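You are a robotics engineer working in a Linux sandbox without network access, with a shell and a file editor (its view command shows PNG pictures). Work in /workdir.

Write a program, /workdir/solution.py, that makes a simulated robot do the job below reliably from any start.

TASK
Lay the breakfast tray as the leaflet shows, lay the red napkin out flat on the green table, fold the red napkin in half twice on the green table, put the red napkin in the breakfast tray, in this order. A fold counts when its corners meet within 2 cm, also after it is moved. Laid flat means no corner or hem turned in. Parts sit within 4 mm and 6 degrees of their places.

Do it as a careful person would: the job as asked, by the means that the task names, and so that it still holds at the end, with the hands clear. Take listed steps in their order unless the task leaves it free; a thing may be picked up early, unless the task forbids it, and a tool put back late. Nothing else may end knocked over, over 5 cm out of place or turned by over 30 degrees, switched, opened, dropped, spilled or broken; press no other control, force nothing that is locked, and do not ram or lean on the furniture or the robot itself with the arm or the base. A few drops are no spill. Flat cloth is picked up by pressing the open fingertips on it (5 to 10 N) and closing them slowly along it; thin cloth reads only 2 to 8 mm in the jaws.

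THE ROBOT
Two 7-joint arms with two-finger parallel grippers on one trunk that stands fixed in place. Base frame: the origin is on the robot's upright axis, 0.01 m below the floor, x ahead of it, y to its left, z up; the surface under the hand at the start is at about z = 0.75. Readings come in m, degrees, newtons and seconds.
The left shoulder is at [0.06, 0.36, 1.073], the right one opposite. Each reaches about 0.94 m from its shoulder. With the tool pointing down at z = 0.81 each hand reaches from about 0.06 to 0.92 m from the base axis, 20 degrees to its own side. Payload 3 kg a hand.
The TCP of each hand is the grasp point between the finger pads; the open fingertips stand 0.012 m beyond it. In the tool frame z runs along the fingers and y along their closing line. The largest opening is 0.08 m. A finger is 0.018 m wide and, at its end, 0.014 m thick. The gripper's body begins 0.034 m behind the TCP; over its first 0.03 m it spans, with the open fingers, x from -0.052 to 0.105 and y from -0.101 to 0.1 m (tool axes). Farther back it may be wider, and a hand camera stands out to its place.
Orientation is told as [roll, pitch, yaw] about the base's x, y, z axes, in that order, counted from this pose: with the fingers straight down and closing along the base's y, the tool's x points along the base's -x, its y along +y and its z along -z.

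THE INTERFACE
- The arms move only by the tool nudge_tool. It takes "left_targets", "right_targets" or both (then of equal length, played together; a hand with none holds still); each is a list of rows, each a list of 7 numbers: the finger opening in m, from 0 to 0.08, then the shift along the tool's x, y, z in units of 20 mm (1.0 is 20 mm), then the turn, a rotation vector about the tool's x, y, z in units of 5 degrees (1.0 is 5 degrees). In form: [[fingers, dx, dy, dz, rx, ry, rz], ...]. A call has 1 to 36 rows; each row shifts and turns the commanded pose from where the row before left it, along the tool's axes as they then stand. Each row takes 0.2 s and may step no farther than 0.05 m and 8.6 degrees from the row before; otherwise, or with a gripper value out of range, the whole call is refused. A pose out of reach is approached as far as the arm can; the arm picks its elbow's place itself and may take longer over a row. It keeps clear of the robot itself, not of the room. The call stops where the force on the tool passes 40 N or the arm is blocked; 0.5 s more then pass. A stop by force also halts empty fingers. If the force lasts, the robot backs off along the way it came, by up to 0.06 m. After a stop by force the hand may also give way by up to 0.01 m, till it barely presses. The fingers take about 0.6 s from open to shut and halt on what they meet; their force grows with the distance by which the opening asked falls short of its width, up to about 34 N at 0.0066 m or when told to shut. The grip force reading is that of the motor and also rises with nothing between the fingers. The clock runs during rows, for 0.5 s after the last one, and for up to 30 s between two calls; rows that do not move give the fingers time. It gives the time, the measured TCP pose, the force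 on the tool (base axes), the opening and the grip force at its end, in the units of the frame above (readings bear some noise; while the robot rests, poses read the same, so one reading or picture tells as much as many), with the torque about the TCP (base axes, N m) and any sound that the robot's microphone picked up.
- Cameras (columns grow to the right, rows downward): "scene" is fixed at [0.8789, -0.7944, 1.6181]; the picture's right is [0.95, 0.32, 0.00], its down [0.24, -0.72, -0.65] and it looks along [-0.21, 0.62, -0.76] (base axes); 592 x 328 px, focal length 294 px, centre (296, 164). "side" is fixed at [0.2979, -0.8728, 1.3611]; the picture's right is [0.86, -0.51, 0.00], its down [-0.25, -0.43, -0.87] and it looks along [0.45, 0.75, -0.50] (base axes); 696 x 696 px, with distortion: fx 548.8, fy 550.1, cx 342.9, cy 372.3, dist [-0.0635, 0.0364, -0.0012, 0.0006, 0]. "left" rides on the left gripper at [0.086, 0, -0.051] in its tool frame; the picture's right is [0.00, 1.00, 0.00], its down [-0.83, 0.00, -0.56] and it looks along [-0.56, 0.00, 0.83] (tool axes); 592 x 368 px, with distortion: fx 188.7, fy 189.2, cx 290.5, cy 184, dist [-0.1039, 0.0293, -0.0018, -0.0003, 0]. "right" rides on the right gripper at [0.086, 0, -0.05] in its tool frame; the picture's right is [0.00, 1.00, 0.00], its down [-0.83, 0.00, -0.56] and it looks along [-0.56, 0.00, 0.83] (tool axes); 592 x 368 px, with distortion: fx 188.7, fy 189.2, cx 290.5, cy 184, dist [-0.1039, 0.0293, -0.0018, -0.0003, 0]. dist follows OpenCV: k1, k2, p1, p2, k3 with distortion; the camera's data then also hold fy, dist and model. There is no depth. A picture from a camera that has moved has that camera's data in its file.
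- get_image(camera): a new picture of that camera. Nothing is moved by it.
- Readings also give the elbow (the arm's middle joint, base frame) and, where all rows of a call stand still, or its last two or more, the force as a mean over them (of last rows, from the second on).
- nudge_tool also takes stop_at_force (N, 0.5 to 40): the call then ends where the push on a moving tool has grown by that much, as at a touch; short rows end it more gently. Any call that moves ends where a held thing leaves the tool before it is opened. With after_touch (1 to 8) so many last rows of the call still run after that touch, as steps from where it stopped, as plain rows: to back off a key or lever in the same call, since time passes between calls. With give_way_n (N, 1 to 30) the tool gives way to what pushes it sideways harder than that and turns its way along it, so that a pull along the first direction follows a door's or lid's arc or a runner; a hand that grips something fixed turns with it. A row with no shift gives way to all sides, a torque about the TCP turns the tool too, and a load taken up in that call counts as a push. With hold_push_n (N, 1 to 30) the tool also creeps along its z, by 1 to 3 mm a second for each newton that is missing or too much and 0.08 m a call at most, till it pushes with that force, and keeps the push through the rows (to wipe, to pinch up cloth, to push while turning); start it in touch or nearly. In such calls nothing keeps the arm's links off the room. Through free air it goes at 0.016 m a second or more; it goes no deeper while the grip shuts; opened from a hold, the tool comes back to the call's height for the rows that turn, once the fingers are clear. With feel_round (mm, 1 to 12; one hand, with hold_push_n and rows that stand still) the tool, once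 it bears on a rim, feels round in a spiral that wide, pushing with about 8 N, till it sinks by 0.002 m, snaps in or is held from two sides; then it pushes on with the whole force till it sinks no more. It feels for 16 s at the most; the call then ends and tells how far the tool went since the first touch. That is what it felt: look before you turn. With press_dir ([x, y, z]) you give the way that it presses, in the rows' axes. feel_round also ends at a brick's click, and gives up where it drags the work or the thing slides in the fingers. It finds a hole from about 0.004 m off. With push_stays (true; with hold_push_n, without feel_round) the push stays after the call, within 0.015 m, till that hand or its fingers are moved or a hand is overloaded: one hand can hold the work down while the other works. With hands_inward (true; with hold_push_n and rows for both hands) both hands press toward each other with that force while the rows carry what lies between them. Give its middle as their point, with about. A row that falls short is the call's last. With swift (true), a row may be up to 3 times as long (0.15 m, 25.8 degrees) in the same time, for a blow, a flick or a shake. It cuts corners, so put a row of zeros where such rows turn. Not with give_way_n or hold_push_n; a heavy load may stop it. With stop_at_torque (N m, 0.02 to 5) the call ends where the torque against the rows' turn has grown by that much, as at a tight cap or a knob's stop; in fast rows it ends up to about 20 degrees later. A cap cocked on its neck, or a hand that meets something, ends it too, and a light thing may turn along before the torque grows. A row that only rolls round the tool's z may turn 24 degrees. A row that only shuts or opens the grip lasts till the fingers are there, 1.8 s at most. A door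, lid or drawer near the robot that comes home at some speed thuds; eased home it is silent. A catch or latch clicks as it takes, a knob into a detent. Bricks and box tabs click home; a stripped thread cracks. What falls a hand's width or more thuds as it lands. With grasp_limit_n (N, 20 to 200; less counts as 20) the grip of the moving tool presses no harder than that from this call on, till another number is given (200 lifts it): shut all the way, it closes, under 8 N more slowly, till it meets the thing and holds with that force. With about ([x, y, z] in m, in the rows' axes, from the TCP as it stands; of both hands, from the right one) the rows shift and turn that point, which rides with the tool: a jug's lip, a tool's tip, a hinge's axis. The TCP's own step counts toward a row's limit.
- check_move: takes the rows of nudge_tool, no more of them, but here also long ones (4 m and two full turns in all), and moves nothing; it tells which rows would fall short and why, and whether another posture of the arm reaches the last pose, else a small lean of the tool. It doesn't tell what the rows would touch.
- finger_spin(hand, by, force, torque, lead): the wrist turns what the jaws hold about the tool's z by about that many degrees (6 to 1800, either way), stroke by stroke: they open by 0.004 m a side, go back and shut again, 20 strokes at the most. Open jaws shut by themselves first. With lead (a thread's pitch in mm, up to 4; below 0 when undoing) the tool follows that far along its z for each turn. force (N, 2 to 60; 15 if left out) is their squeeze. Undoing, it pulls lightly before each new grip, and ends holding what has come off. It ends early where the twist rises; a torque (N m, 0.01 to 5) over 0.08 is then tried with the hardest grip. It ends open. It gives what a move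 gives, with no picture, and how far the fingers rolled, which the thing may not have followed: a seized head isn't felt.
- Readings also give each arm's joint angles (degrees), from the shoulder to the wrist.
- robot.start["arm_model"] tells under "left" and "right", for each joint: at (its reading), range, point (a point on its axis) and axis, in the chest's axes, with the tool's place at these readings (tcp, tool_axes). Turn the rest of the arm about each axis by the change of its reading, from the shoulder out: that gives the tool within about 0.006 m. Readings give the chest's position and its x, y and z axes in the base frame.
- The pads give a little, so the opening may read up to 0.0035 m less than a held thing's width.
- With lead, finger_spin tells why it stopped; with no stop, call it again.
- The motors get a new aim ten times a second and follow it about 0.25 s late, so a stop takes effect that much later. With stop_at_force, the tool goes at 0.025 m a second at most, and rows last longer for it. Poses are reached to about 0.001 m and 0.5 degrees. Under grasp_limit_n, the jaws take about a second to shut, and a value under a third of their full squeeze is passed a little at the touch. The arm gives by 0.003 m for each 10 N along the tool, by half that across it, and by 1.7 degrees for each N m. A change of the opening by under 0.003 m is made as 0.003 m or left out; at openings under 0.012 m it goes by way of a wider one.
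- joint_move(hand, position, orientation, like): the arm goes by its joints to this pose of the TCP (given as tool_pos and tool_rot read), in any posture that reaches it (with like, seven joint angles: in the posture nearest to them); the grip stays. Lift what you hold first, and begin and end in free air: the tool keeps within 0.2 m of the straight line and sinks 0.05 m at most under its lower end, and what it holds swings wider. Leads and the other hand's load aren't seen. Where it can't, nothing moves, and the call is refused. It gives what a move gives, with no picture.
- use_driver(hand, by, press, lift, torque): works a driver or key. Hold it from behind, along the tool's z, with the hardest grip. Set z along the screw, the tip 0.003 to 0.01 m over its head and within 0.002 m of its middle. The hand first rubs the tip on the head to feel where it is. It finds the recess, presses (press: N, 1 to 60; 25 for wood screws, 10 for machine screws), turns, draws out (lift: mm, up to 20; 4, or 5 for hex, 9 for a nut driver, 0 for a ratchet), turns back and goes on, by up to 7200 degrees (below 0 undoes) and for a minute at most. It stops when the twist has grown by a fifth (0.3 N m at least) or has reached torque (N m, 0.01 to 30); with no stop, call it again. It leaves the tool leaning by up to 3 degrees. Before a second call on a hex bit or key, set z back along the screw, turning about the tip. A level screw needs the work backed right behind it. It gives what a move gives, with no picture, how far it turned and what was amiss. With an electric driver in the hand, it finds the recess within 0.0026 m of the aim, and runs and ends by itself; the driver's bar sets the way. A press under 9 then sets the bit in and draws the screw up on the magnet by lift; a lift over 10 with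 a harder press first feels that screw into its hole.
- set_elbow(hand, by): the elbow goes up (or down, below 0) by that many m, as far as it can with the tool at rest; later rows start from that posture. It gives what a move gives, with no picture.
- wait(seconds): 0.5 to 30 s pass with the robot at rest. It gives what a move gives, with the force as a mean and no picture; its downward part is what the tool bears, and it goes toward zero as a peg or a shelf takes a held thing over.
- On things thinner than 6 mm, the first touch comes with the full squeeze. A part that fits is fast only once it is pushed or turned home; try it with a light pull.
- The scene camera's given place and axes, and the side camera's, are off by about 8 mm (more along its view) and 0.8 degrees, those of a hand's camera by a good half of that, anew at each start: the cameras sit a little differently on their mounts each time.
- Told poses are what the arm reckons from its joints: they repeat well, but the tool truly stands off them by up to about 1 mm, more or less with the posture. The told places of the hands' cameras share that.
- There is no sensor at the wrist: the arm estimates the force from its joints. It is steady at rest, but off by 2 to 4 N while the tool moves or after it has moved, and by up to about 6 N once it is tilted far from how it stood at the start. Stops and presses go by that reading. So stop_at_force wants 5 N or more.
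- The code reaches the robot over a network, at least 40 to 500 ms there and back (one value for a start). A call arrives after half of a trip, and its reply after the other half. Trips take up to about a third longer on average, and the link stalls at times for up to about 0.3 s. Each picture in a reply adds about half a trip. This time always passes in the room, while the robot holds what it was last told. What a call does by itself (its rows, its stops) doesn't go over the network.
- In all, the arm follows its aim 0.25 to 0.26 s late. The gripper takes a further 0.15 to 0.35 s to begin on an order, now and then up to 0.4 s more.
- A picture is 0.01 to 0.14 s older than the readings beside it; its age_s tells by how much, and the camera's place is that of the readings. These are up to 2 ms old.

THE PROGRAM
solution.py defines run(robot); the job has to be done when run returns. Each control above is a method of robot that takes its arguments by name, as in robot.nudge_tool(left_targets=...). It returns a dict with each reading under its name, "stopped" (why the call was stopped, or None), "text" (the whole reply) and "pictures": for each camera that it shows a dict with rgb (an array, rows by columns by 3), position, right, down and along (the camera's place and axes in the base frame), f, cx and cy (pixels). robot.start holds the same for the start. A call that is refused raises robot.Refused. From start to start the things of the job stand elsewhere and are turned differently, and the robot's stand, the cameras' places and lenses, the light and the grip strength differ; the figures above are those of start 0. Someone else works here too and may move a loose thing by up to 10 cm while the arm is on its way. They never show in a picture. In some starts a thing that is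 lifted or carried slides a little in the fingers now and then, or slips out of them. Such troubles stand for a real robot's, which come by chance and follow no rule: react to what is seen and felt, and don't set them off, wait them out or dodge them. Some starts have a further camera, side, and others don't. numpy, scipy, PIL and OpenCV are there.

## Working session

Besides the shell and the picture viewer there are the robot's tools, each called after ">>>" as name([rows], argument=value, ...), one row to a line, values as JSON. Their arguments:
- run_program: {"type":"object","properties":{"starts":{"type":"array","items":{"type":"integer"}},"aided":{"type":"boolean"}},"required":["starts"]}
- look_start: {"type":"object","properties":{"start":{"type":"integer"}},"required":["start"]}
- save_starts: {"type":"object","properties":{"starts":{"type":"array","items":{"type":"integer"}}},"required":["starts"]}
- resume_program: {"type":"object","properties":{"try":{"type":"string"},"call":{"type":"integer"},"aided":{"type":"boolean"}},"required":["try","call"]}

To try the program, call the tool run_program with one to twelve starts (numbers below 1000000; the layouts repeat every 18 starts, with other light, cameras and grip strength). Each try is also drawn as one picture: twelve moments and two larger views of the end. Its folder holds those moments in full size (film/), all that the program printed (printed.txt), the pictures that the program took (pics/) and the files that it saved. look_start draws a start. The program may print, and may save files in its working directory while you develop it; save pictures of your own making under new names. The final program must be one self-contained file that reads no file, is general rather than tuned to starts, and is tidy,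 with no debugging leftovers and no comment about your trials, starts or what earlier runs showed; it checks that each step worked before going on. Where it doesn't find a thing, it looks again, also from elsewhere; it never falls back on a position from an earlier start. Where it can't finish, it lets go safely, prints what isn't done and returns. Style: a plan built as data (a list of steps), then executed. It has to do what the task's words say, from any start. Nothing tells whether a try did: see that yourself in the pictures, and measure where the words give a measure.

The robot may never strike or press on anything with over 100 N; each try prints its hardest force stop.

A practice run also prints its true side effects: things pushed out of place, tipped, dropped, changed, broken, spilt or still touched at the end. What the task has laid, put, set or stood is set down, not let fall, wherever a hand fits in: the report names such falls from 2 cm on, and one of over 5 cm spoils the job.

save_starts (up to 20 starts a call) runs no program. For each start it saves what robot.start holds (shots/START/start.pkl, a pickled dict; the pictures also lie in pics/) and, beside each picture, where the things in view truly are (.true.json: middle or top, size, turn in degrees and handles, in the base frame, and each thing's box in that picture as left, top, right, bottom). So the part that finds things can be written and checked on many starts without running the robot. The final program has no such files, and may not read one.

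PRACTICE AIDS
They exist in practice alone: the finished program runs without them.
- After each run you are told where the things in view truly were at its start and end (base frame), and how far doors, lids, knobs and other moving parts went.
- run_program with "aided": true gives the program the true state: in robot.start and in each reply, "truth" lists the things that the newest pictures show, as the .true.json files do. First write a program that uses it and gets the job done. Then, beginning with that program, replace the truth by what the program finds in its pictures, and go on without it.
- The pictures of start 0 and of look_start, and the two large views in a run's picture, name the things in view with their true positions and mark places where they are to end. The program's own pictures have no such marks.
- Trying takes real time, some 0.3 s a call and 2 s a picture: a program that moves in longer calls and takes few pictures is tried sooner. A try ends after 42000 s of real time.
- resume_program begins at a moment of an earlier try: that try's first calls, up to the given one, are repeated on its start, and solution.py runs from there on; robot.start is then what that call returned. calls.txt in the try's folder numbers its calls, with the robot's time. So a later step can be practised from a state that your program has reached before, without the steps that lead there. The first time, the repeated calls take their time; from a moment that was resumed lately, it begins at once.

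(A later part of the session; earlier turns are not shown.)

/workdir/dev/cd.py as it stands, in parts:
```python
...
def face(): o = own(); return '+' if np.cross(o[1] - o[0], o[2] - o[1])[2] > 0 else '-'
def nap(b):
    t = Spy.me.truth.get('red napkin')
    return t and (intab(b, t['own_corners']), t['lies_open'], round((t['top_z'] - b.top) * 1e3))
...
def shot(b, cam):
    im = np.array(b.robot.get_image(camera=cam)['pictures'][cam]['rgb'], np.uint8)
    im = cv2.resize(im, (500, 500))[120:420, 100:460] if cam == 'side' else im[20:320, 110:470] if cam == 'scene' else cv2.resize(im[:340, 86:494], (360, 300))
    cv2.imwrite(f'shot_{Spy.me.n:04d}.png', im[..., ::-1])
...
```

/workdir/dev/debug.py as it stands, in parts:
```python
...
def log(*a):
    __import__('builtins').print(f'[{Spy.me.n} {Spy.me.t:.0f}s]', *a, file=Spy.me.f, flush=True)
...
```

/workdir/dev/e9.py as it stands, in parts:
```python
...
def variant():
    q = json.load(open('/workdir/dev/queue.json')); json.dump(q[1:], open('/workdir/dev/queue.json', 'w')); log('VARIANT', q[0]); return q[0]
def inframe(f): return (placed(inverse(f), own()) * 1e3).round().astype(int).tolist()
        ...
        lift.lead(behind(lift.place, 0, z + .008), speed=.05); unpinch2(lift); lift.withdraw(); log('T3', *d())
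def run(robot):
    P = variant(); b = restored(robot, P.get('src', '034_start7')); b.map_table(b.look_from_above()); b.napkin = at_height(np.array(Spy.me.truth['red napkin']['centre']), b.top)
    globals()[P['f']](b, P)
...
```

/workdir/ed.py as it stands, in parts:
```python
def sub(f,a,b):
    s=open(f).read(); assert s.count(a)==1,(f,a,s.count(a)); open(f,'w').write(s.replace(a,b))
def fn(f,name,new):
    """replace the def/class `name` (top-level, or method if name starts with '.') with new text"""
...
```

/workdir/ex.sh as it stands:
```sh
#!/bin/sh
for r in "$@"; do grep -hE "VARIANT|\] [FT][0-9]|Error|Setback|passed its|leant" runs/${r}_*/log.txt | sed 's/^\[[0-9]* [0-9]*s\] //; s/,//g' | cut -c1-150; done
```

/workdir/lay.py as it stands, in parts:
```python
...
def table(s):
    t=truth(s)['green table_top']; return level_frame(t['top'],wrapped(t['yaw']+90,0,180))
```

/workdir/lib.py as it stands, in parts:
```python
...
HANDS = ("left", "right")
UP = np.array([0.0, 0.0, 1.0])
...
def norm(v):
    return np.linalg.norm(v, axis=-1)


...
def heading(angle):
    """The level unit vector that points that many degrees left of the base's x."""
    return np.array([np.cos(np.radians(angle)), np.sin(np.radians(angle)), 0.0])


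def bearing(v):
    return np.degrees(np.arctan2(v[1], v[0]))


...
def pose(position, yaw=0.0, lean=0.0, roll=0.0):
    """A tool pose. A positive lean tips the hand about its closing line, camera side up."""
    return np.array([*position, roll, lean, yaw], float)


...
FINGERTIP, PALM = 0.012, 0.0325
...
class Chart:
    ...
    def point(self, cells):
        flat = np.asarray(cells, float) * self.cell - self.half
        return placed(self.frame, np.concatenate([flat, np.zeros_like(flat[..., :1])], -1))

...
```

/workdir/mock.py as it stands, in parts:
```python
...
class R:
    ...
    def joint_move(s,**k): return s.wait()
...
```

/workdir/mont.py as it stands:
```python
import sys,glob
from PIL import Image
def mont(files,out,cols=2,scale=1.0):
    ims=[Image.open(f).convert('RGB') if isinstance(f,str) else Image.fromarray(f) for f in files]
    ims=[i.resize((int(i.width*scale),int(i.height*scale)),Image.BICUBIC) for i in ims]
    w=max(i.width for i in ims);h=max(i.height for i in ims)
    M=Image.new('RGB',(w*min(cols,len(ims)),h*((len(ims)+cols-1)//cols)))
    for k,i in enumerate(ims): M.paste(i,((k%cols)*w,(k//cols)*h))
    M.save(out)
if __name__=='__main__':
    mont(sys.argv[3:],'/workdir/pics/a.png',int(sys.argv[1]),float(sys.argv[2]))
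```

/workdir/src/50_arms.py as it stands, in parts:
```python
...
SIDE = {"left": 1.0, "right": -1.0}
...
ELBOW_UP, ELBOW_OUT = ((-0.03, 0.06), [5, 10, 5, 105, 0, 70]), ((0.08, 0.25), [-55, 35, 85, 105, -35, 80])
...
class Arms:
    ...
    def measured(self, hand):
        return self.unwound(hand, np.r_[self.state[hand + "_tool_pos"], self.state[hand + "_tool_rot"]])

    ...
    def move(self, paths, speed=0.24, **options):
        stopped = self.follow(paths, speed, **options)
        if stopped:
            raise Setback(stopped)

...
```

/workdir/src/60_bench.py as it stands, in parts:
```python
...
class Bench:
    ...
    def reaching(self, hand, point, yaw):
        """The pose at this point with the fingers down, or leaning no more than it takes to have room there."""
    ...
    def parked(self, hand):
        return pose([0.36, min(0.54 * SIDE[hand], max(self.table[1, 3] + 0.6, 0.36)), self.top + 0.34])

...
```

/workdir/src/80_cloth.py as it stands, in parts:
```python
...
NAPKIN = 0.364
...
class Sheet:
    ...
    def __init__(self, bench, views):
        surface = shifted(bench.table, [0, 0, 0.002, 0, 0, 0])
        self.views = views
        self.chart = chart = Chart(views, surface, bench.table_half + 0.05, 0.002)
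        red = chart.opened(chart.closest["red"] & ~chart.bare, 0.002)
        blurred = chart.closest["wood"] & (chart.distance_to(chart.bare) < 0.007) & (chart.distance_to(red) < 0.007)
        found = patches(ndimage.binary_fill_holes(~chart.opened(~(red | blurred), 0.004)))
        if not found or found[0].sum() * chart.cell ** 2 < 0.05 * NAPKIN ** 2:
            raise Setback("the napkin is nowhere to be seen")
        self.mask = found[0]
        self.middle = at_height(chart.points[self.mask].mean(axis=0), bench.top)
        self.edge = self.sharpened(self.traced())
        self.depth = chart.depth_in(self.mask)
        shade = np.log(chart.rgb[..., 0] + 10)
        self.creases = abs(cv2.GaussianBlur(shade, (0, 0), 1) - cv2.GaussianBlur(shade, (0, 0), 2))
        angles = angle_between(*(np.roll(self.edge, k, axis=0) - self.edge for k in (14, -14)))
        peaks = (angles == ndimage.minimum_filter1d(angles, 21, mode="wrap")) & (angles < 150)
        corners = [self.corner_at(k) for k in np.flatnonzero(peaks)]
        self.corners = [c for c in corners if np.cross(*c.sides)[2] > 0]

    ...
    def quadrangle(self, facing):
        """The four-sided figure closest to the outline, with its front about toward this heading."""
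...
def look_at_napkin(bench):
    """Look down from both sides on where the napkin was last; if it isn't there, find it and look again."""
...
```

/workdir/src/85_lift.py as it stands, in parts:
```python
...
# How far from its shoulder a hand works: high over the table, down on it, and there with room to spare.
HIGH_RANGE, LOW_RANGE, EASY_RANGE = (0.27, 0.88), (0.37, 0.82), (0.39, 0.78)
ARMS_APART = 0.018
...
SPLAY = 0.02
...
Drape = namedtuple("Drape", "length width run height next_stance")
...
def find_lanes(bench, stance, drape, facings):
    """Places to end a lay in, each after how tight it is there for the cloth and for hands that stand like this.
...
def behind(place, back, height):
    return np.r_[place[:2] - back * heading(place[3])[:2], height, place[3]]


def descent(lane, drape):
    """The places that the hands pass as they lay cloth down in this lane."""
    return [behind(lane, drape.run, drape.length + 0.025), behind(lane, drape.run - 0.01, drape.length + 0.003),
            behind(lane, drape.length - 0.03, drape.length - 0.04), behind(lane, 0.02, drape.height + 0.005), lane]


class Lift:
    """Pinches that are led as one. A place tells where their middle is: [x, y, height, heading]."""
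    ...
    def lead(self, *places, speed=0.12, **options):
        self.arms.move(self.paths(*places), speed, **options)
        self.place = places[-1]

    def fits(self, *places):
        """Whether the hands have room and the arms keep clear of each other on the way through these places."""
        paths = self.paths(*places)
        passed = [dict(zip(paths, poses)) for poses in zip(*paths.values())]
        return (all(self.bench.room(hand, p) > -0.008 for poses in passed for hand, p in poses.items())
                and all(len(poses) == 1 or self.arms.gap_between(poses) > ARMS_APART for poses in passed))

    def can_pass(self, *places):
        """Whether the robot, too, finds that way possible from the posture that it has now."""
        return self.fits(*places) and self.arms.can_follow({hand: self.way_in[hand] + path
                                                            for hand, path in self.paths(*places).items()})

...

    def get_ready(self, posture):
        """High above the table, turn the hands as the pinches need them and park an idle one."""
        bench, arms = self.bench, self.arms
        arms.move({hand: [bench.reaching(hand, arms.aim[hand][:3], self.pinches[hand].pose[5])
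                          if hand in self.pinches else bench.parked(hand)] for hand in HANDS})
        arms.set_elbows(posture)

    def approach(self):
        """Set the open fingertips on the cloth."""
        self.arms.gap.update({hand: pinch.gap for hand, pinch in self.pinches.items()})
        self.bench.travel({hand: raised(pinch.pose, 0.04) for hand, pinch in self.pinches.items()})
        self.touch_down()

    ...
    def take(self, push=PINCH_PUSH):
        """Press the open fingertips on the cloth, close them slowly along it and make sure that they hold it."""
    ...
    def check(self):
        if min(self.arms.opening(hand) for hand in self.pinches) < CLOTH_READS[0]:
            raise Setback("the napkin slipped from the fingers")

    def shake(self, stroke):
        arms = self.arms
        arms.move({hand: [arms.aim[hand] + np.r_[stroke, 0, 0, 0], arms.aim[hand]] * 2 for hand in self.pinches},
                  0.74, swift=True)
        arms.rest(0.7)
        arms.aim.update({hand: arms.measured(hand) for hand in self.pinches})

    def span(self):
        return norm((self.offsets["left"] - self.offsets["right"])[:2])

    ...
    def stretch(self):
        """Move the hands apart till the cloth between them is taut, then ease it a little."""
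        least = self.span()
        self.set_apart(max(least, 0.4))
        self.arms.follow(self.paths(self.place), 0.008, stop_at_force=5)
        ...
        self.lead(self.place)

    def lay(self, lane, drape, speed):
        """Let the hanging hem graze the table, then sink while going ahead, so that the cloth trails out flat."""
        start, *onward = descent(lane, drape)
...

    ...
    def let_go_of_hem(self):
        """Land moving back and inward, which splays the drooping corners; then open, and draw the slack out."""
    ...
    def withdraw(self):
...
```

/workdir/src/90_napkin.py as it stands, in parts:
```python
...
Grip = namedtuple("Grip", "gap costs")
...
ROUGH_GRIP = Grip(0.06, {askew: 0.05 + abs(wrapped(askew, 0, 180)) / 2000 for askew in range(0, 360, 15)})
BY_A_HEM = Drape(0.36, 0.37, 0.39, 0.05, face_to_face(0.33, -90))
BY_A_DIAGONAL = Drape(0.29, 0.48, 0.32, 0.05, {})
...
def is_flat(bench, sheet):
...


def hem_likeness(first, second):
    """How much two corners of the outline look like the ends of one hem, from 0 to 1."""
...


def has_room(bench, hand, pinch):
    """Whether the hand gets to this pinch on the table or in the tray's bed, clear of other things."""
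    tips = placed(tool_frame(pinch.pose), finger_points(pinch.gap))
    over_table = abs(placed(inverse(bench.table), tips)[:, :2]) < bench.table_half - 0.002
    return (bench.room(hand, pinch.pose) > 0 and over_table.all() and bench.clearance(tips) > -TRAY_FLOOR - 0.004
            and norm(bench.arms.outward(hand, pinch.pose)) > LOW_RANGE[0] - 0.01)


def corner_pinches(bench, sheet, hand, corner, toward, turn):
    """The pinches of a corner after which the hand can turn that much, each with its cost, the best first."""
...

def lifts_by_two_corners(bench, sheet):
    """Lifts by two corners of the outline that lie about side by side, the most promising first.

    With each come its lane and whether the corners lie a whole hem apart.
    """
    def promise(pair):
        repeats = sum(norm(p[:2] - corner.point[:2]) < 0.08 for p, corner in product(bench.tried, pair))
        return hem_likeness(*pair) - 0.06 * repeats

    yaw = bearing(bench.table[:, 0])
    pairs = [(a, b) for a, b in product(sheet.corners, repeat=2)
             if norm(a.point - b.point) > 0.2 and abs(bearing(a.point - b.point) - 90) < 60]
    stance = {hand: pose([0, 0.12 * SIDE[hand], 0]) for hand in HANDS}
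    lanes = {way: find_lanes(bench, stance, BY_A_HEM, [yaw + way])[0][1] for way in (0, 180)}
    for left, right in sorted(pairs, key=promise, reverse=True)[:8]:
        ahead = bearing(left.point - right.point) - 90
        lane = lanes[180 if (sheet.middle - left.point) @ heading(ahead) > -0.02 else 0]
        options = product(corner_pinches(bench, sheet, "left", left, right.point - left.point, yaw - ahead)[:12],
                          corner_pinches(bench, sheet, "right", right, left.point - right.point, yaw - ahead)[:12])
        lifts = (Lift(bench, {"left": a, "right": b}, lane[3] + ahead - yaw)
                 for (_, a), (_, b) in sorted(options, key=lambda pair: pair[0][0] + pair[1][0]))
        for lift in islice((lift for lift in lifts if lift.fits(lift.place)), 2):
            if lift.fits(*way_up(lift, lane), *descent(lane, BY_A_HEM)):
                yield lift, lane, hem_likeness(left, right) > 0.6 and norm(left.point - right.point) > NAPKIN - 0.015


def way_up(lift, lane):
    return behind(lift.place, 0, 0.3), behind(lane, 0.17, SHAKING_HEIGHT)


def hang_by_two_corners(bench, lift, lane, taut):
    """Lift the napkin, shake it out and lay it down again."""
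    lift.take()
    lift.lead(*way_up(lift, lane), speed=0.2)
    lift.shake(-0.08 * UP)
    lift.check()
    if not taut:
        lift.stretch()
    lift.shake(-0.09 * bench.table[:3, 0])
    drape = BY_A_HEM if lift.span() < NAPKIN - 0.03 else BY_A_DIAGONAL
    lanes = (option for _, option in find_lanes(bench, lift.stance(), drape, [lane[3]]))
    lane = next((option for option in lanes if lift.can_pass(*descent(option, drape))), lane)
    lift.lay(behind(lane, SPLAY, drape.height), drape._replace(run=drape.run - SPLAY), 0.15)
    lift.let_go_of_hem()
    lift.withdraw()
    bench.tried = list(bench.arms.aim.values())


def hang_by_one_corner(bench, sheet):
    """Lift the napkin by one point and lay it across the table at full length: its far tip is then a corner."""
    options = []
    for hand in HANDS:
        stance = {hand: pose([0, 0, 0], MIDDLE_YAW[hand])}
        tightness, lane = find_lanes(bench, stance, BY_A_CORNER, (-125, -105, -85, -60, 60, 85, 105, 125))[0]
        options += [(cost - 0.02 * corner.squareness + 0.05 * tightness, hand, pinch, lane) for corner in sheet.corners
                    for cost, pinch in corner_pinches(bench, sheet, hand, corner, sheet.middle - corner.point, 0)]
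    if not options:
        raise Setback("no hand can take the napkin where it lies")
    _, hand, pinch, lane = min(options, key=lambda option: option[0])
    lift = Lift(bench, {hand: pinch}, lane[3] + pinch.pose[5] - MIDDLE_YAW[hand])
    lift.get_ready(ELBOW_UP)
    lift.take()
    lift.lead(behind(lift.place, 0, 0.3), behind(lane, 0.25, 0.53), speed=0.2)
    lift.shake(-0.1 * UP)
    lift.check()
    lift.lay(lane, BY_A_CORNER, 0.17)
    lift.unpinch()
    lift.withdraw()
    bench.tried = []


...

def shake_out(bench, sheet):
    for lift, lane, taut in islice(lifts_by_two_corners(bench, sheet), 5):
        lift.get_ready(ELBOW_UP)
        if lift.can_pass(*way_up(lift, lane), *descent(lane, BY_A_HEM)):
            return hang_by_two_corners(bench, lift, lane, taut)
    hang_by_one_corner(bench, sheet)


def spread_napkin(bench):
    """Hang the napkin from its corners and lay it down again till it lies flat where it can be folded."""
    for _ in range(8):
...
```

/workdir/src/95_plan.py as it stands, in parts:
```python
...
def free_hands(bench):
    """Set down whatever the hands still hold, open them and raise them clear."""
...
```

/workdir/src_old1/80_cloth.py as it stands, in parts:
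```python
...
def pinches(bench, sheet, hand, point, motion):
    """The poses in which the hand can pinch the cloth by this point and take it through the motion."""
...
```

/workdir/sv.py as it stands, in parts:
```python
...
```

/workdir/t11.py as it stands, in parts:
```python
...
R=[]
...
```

```bash
cd /workdir && python3 - <<'E'
from ed import *
A,B,C,L,N,P='src/50_arms.py','src/60_bench.py','src/80_cloth.py','src/85_lift.py','src/90_napkin.py','src/95_plan.py'
fn(A,'.set_elbows','''
    def set_elbow(self, hand, posture):
        """Undo the drift of the elbow, so that the forearms keep apart; the tool ends where it is."""
        ((least, most), joints), p = posture, self.aim[hand]
        outward = SIDE[hand] * heading(bearing(self.outward(hand, p)) + 90)
        if not least < (self.state[hand + "_elbow"] - self.shoulder[hand]) @ outward < most:
            with suppress(self.robot.Refused):
                self.state = self.robot.joint_move(hand=hand, position=p[:3].tolist(), orientation=p[3:].tolist(),
                                                   like=joints + [self.state[hand + "_joint angles"][6]])
                self.aim[hand] = self.measured(hand)
''')
fn(L,'.get_ready','''
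    def get_ready(self, posture):
        """High above the table, turn the hands as the pinches need them and park an idle one.

        Close to its shoulder, an arm presses steadily only with the elbow out.
        """
        bench, arms = self.bench, self.arms
        arms.move({hand: [bench.reaching(hand, arms.aim[hand][:3], self.pinches[hand].pose[5])
                          if hand in self.pinches else bench.parked(hand)] for hand in HANDS})
        for hand, pinch in self.pinches.items():
            arms.set_elbow(hand, posture if norm(arms.outward(hand, pinch.pose)) > 0.42 else ELBOW_OUT)
''')
sub(L,'(0.37, 0.82), (0.39, 0.78)','(0.38, 0.82), (0.39, 0.78)')
sub(N,'> LOW_RANGE[0] - 0.01)','> LOW_RANGE[0] - 0.03)')
sub(C,'''        self.mask = found[0]
''','''        self.mask = found[0]
        self.openness = self.mask.sum() * (chart.cell / NAPKIN) ** 2
''')
sub(N,'BY_A_HEM = Drape(0.36, 0.37, 0.39, 0.05,','BY_A_HEM = Drape(0.36, 0.37, 0.39, 0.04,')
fn(N,'lifts_by_two_corners','''
def lifts_by_two_corners(bench, sheet):
    """Lifts by two corners of the outline that lie about side by side, the most promising first.

    A napkin that is mostly open keeps its face up, unless several lays in a row have failed that way.
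    """
    def promise(pair):
        repeats = sum(norm(p[:2] - corner.point[:2]) < 0.1 for p, corner in product(bench.tried, pair))
        repeats += 2 * sum(norm(lane[:2] - (pair[0].point + pair[1].point)[:2] / 2) < 0.1 for lane in bench.lays[-3:])
        return hem_likeness(*pair) - 0.06 * repeats

    yaw = bearing(bench.table[:, 0])
    pairs = [(a, b) for a, b in product(sheet.corners, repeat=2)
             if norm(a.point - b.point) > 0.2 and abs(bearing(a.point - b.point) - 90) < 60]
    stance = {hand: pose([0, 0.12 * SIDE[hand], 0]) for hand in HANDS}
    lanes = {way: find_lanes(bench, stance, BY_A_HEM, [yaw + way])[0][1] for way in (0, 180)}
    keep_face = sheet.openness > 0.7 and len(bench.lays) % 5 < 4
    for left, right in sorted(pairs, key=promise, reverse=True)[:8]:
        ahead = bearing(left.point - right.point) - 90
        inward = heading(ahead) * np.sign((sheet.middle - left.point) @ heading(ahead))
        lane = lanes[180 if keep_face and inward @ heading(ahead) > 0 else 0]
        taut = hem_likeness(left, right) > 0.6 and norm(left.point - right.point) > NAPKIN - 0.015
        options = product(corner_pinches(bench, sheet, "left", left, right.point - left.point, yaw - ahead)[:12],
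                          corner_pinches(bench, sheet, "right", right, left.point - right.point, yaw - ahead)[:12])
        lifts = (Lift(bench, {"left": a, "right": b}, lane[3] + ahead - yaw)
                 for (_, a), (_, b) in sorted(options, key=lambda pair: pair[0][0] + pair[1][0]))
        for lift in islice((lift for lift in lifts if lift.fits(lift.place)), 2):
            drape = BY_A_HEM._replace(length=NAPKIN + FINGERTIP - abs((lift.place[:3] - left.point) @ inward))
            if lift.fits(*way_up(lift, lane), *descent(lane, drape._replace(run=drape.length))):
                yield lift, lane, drape, taut
''')
fn(N,'hang_by_two_corners','''
def hang_by_two_corners(bench, lift, lane, drape, taut):
    """Lift the napkin, shake it out and lay it down again, with a long run if there is room for one."""
    lift.take()
    lift.lead(*way_up(lift, lane), speed=0.2)
    lift.shake(-0.08 * UP)
    lift.check()
    if not taut:
        lift.stretch()
    lift.shake(-0.09 * bench.table[:3, 0])
    if lift.span() + 2 * drape.length > 2.9 * NAPKIN:
        drape = BY_A_DIAGONAL
    drapes = [(cost, drape._replace(run=drape.length + more)) for cost, more in ((0, 0.1), (0.6, 0.06), (1.5, 0.02))]
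    options = sorted(((tightness + cost, option, drape) for cost, drape in drapes
                      for tightness, option in find_lanes(bench, lift.stance(), drape, [lane[3]])), key=lambda o: o[0])
    lane, drape = next((option[1:] for option in options if lift.can_pass(*descent(*option[1:]))),
                       (lane, drape._replace(run=drape.length)))
    lift.lay(behind(lane, SPLAY, drape.height), drape._replace(run=drape.run - SPLAY), 0.15)
    lift.let_go_of_hem()
    lift.withdraw()
    bench.tried = []
    bench.lays.append(lane)
''')
fn(N,'shake_out','''
def shake_out(bench, sheet):
    if sheet.openness < 0.7:
        bench.lays = []
    for lift, lane, drape, taut in islice(lifts_by_two_corners(bench, sheet), 5):
        lift.get_ready(ELBOW_UP)
        if lift.can_pass(*way_up(lift, lane), *descent(lane, drape._replace(run=drape.length))):
            return hang_by_two_corners(bench, lift, lane, drape, taut)
    hang_by_one_corner(bench, sheet)
''')
sub('dev/e9.py','def run(robot):','''def lays(b, P):
    g = globals(); g['SPLAY'] = P.get('splay', .02)
    if P.get('X'): g['NEAT_GRIP'] = Grip(P.get('gap', .048), {0: .08, 90: 0, 180: .08, 270: 0})
    _lg = Lift.let_go_of_hem; _un = Lift.unpinch
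    def lg(l):
        if P.get('pics'): shot(b, 'right')
        (g[P['rel']](l, P) if 'rel' in P else _lg(l))
    def un(l):
        if P.get('pics'): shot(b, 'right')
        _un(l)
        if P.get('pics'): shot(b, 'right')
    Lift.let_go_of_hem = lg; Lift.unpinch = un
    s = look_at_napkin(b)
    for k in range(P.get('n', 3)):
        try: shake_out(b, s)
        except Setback as e: log('T9', e); free_hands(b)
        s = look_at_napkin(b); q = s.quadrangle(0); log('T2', is_flat(b, s), (q.sides * 1e3).round(), round(q.stray * 1e3), nap(b)[1:], face())
def run(robot):''')
import json
json.dump([dict(f='lays',X=1,pics=1,n=4,splay=.01)],open('dev/queue.json','w'))
E
grep -n "set_elbows" src/*.py; ./build.sh dev/debug.py dev/cd.py dev/e9.py
```

```text
(no output)
```

>>> resume_program(try="034_start7", call=305, aided=true)

```text
start 7: the program ran to its end; ended at 857 s after 121 calls; force stops 1, the hardest at 40 N; side effects: none; picture: runs/057_start7/film.png
truly, at the start (base frame, m): blue juice glass middle [0.682, 0.247, 0.79], turned -34.0 degrees; white egg cup middle [0.599, 0.129, 0.775], turned 44.0 degrees; small honey jar middle [0.743, 0.006, 0.772], turned -94.0 degrees; salt shaker middle [0.455, 0.145, 0.781], turned -88.0 degrees; white egg middle [0.517, 0.248, 0.768], turned 46.0 degrees; red napkin middle [0.606, -0.141, 0.769], its own corners [[0.62, -0.041, 0.756], [0.515, -0.115, 0.753], [0.532, -0.257, 0.749], [0.705, -0.144, 0.749]], 31% lying open; green table top [0.658, -0.129, 0.749], turned -88.0 degrees; breakfast tray top [0.488, -0.461, 0.755], turned -88.0 degrees; egg rest middle [0.391, 0.27, 0.756], turned -88.0 degrees; breakfast tray middle [0.522, -0.46, 0.758], turned -88.0 degrees
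truly, at the end (base frame, m): blue juice glass middle [0.638, -0.375, 0.796], turned -35.0 degrees; white egg cup middle [0.641, -0.434, 0.781], turned -61.0 degrees; small honey jar middle [0.644, -0.491, 0.778], turned -49.0 degrees; salt shaker middle [0.646, -0.544, 0.787], turned -43.0 degrees; white egg middle [0.641, -0.434, 0.819], turned -148.0 degrees; red napkin middle [0.573, -0.052, 0.751], its own corners [[0.41, -0.245, 0.753], [0.425, 0.109, 0.749], [0.636, 0.127, 0.749], [0.676, -0.236, 0.755]], 79% lying open; green table top [0.658, -0.129, 0.749], turned -88.0 degrees; breakfast tray top [0.488, -0.462, 0.755], turned -88.0 degrees; egg rest middle [0.391, 0.27, 0.756], turned -88.0 degrees; breakfast tray middle [0.522, -0.46, 0.758], turned -88.0 degrees
```

```bash
cd /workdir && ./ex.sh 057 | tail -n +2; grep -E "PINCH|CANNOT|\] lay" runs/057*/log.txt | cut -c1-130; python3 sv.py 4 .9 057
```

```text
T2 False [338. 349. 317. 373.] 11 (0.86 27) -
T2 False [329. 367. 362. 360.] 7 (0.91 20) -
T2 False [332. 371. 328. 371.] 16 (0.88 18) -
T2 False [290. 372. 302. 368.] 16 (0.79 28) -
[16 640s] PINCH l gap 0.048 MISS [-169, 387] yaw -100 lean 0 sw 11
[16 640s] PINCH r gap 0.048 MISS [-181, 63] yaw 79 lean 0 sw 5
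[25 662s] lay ([-249, 122], 182, [2.1, 2.1], [[6, 186, 11], [-12, -162, 0], [-289, -204, 0], [-299, 169, 0]])
[44 700s] PINCH l gap 0.048 MISS [-35, 322] yaw -82 lean 0 sw 0
[44 700s] PINCH r gap 0.06 MISS [16, 17] yaw 7 lean 0 sw 4
[53 721s] lay ([19, 113], 2, [2.1, 2.1], [[-314, -235, 9], [-341, 133, 0], [-22, 154, 8], [24, -131, 0]])
[72 759s] PINCH l gap 0.048 MISS [-252, 248] yaw -92 lean 0 sw 3
[72 759s] PINCH r gap 0.048 MISS [-263, -80] yaw 91 lean 0 sw 18
[81 780s] lay ([-249, 122], 182, [2.1, 2.1], [[9, 185, 10], [-6, -178, 10], [-243, -188, 0], [-239, 179, 3]])
[100 815s] PINCH l gap 0.048 MISS [-23, 287] yaw -89 lean 0 sw 2
[100 815s] PINCH r gap 0.06 MISS [-4, -21] yaw -3 lean 0 sw 1
[109 836s] lay ([19, 113], 2, [2.1, 11.9], [[-280, -223, 3], [-266, 145, 0], [-59, 152, 4], [32, -167, 0]])
```

View /workdir/pics/a.png

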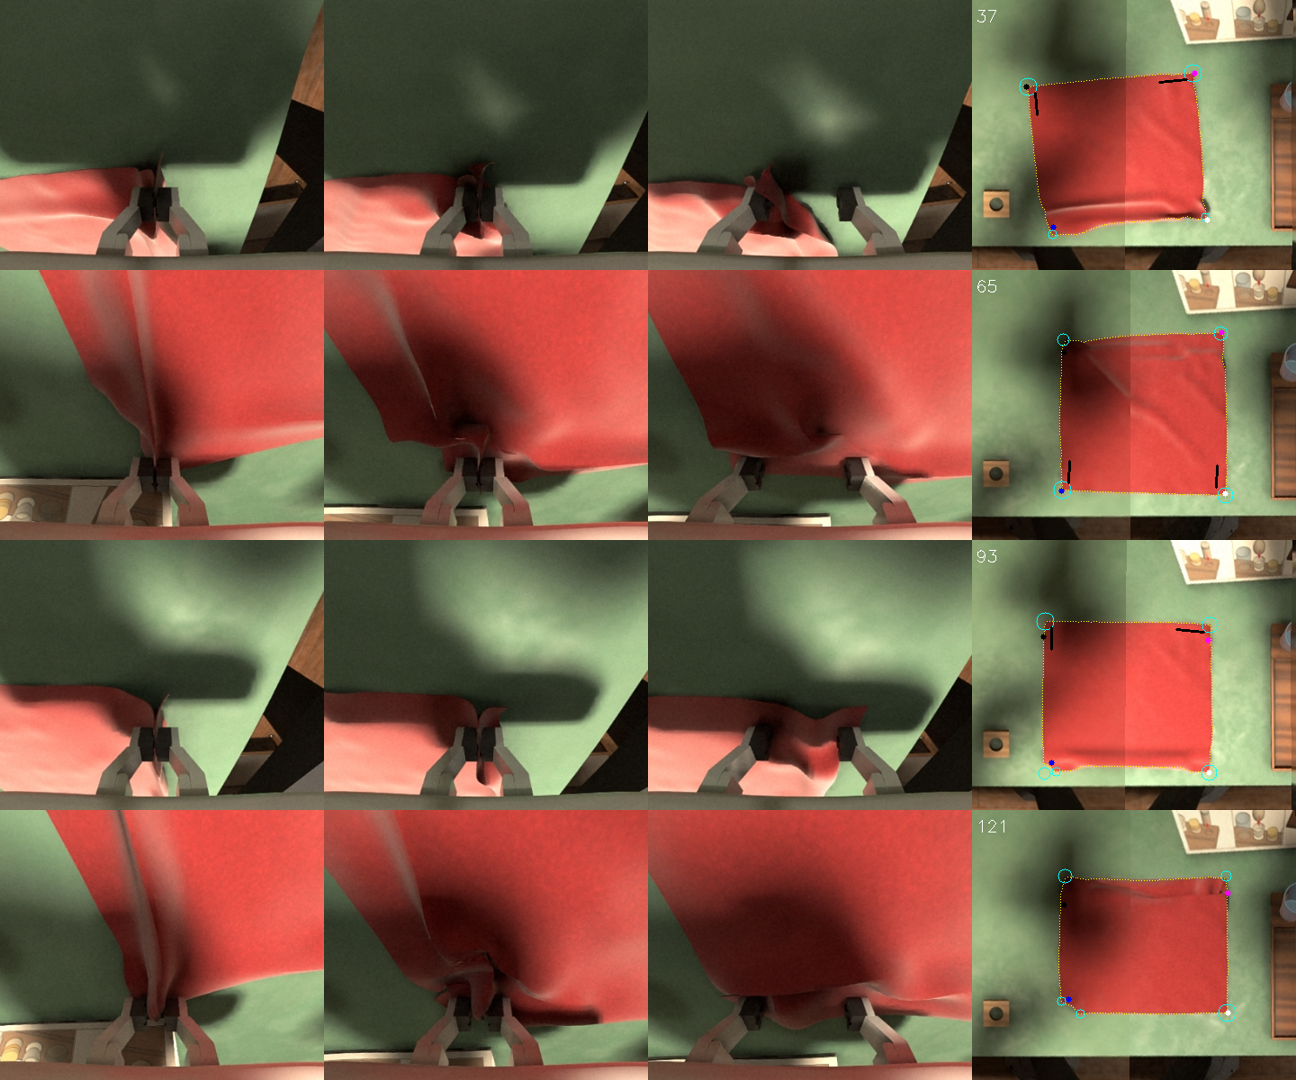

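```bash
cd /workdir && wc -l src/* dev/*
```

```text
   130 src/10_base.py
   129 src/20_shapes.py
   179 src/30_view.py
   179 src/40_world.py
   161 src/50_arms.py
   169 src/60_bench.py
   335 src/70_parts.py
   133 src/80_cloth.py
   233 src/85_lift.py
   311 src/90_napkin.py
    57 src/95_plan.py
    60 dev/base0.py
    86 dev/cd.py
    65 dev/debug.py
    24 dev/e1.py
    19 dev/e2.py
    20 dev/e3.py
    19 dev/e4.py
     4 dev/e5.py
     6 dev/e6.py
   101 dev/e7.py
    49 dev/e8.py
    93 dev/e9.py
    73 dev/fx.py
     0 dev/queue.json
    12 dev/r1.py
     6 dev/r2.py
    31 dev/r3.py
    36 dev/x.py
    21 dev/x_fold.py
  2741 total
```

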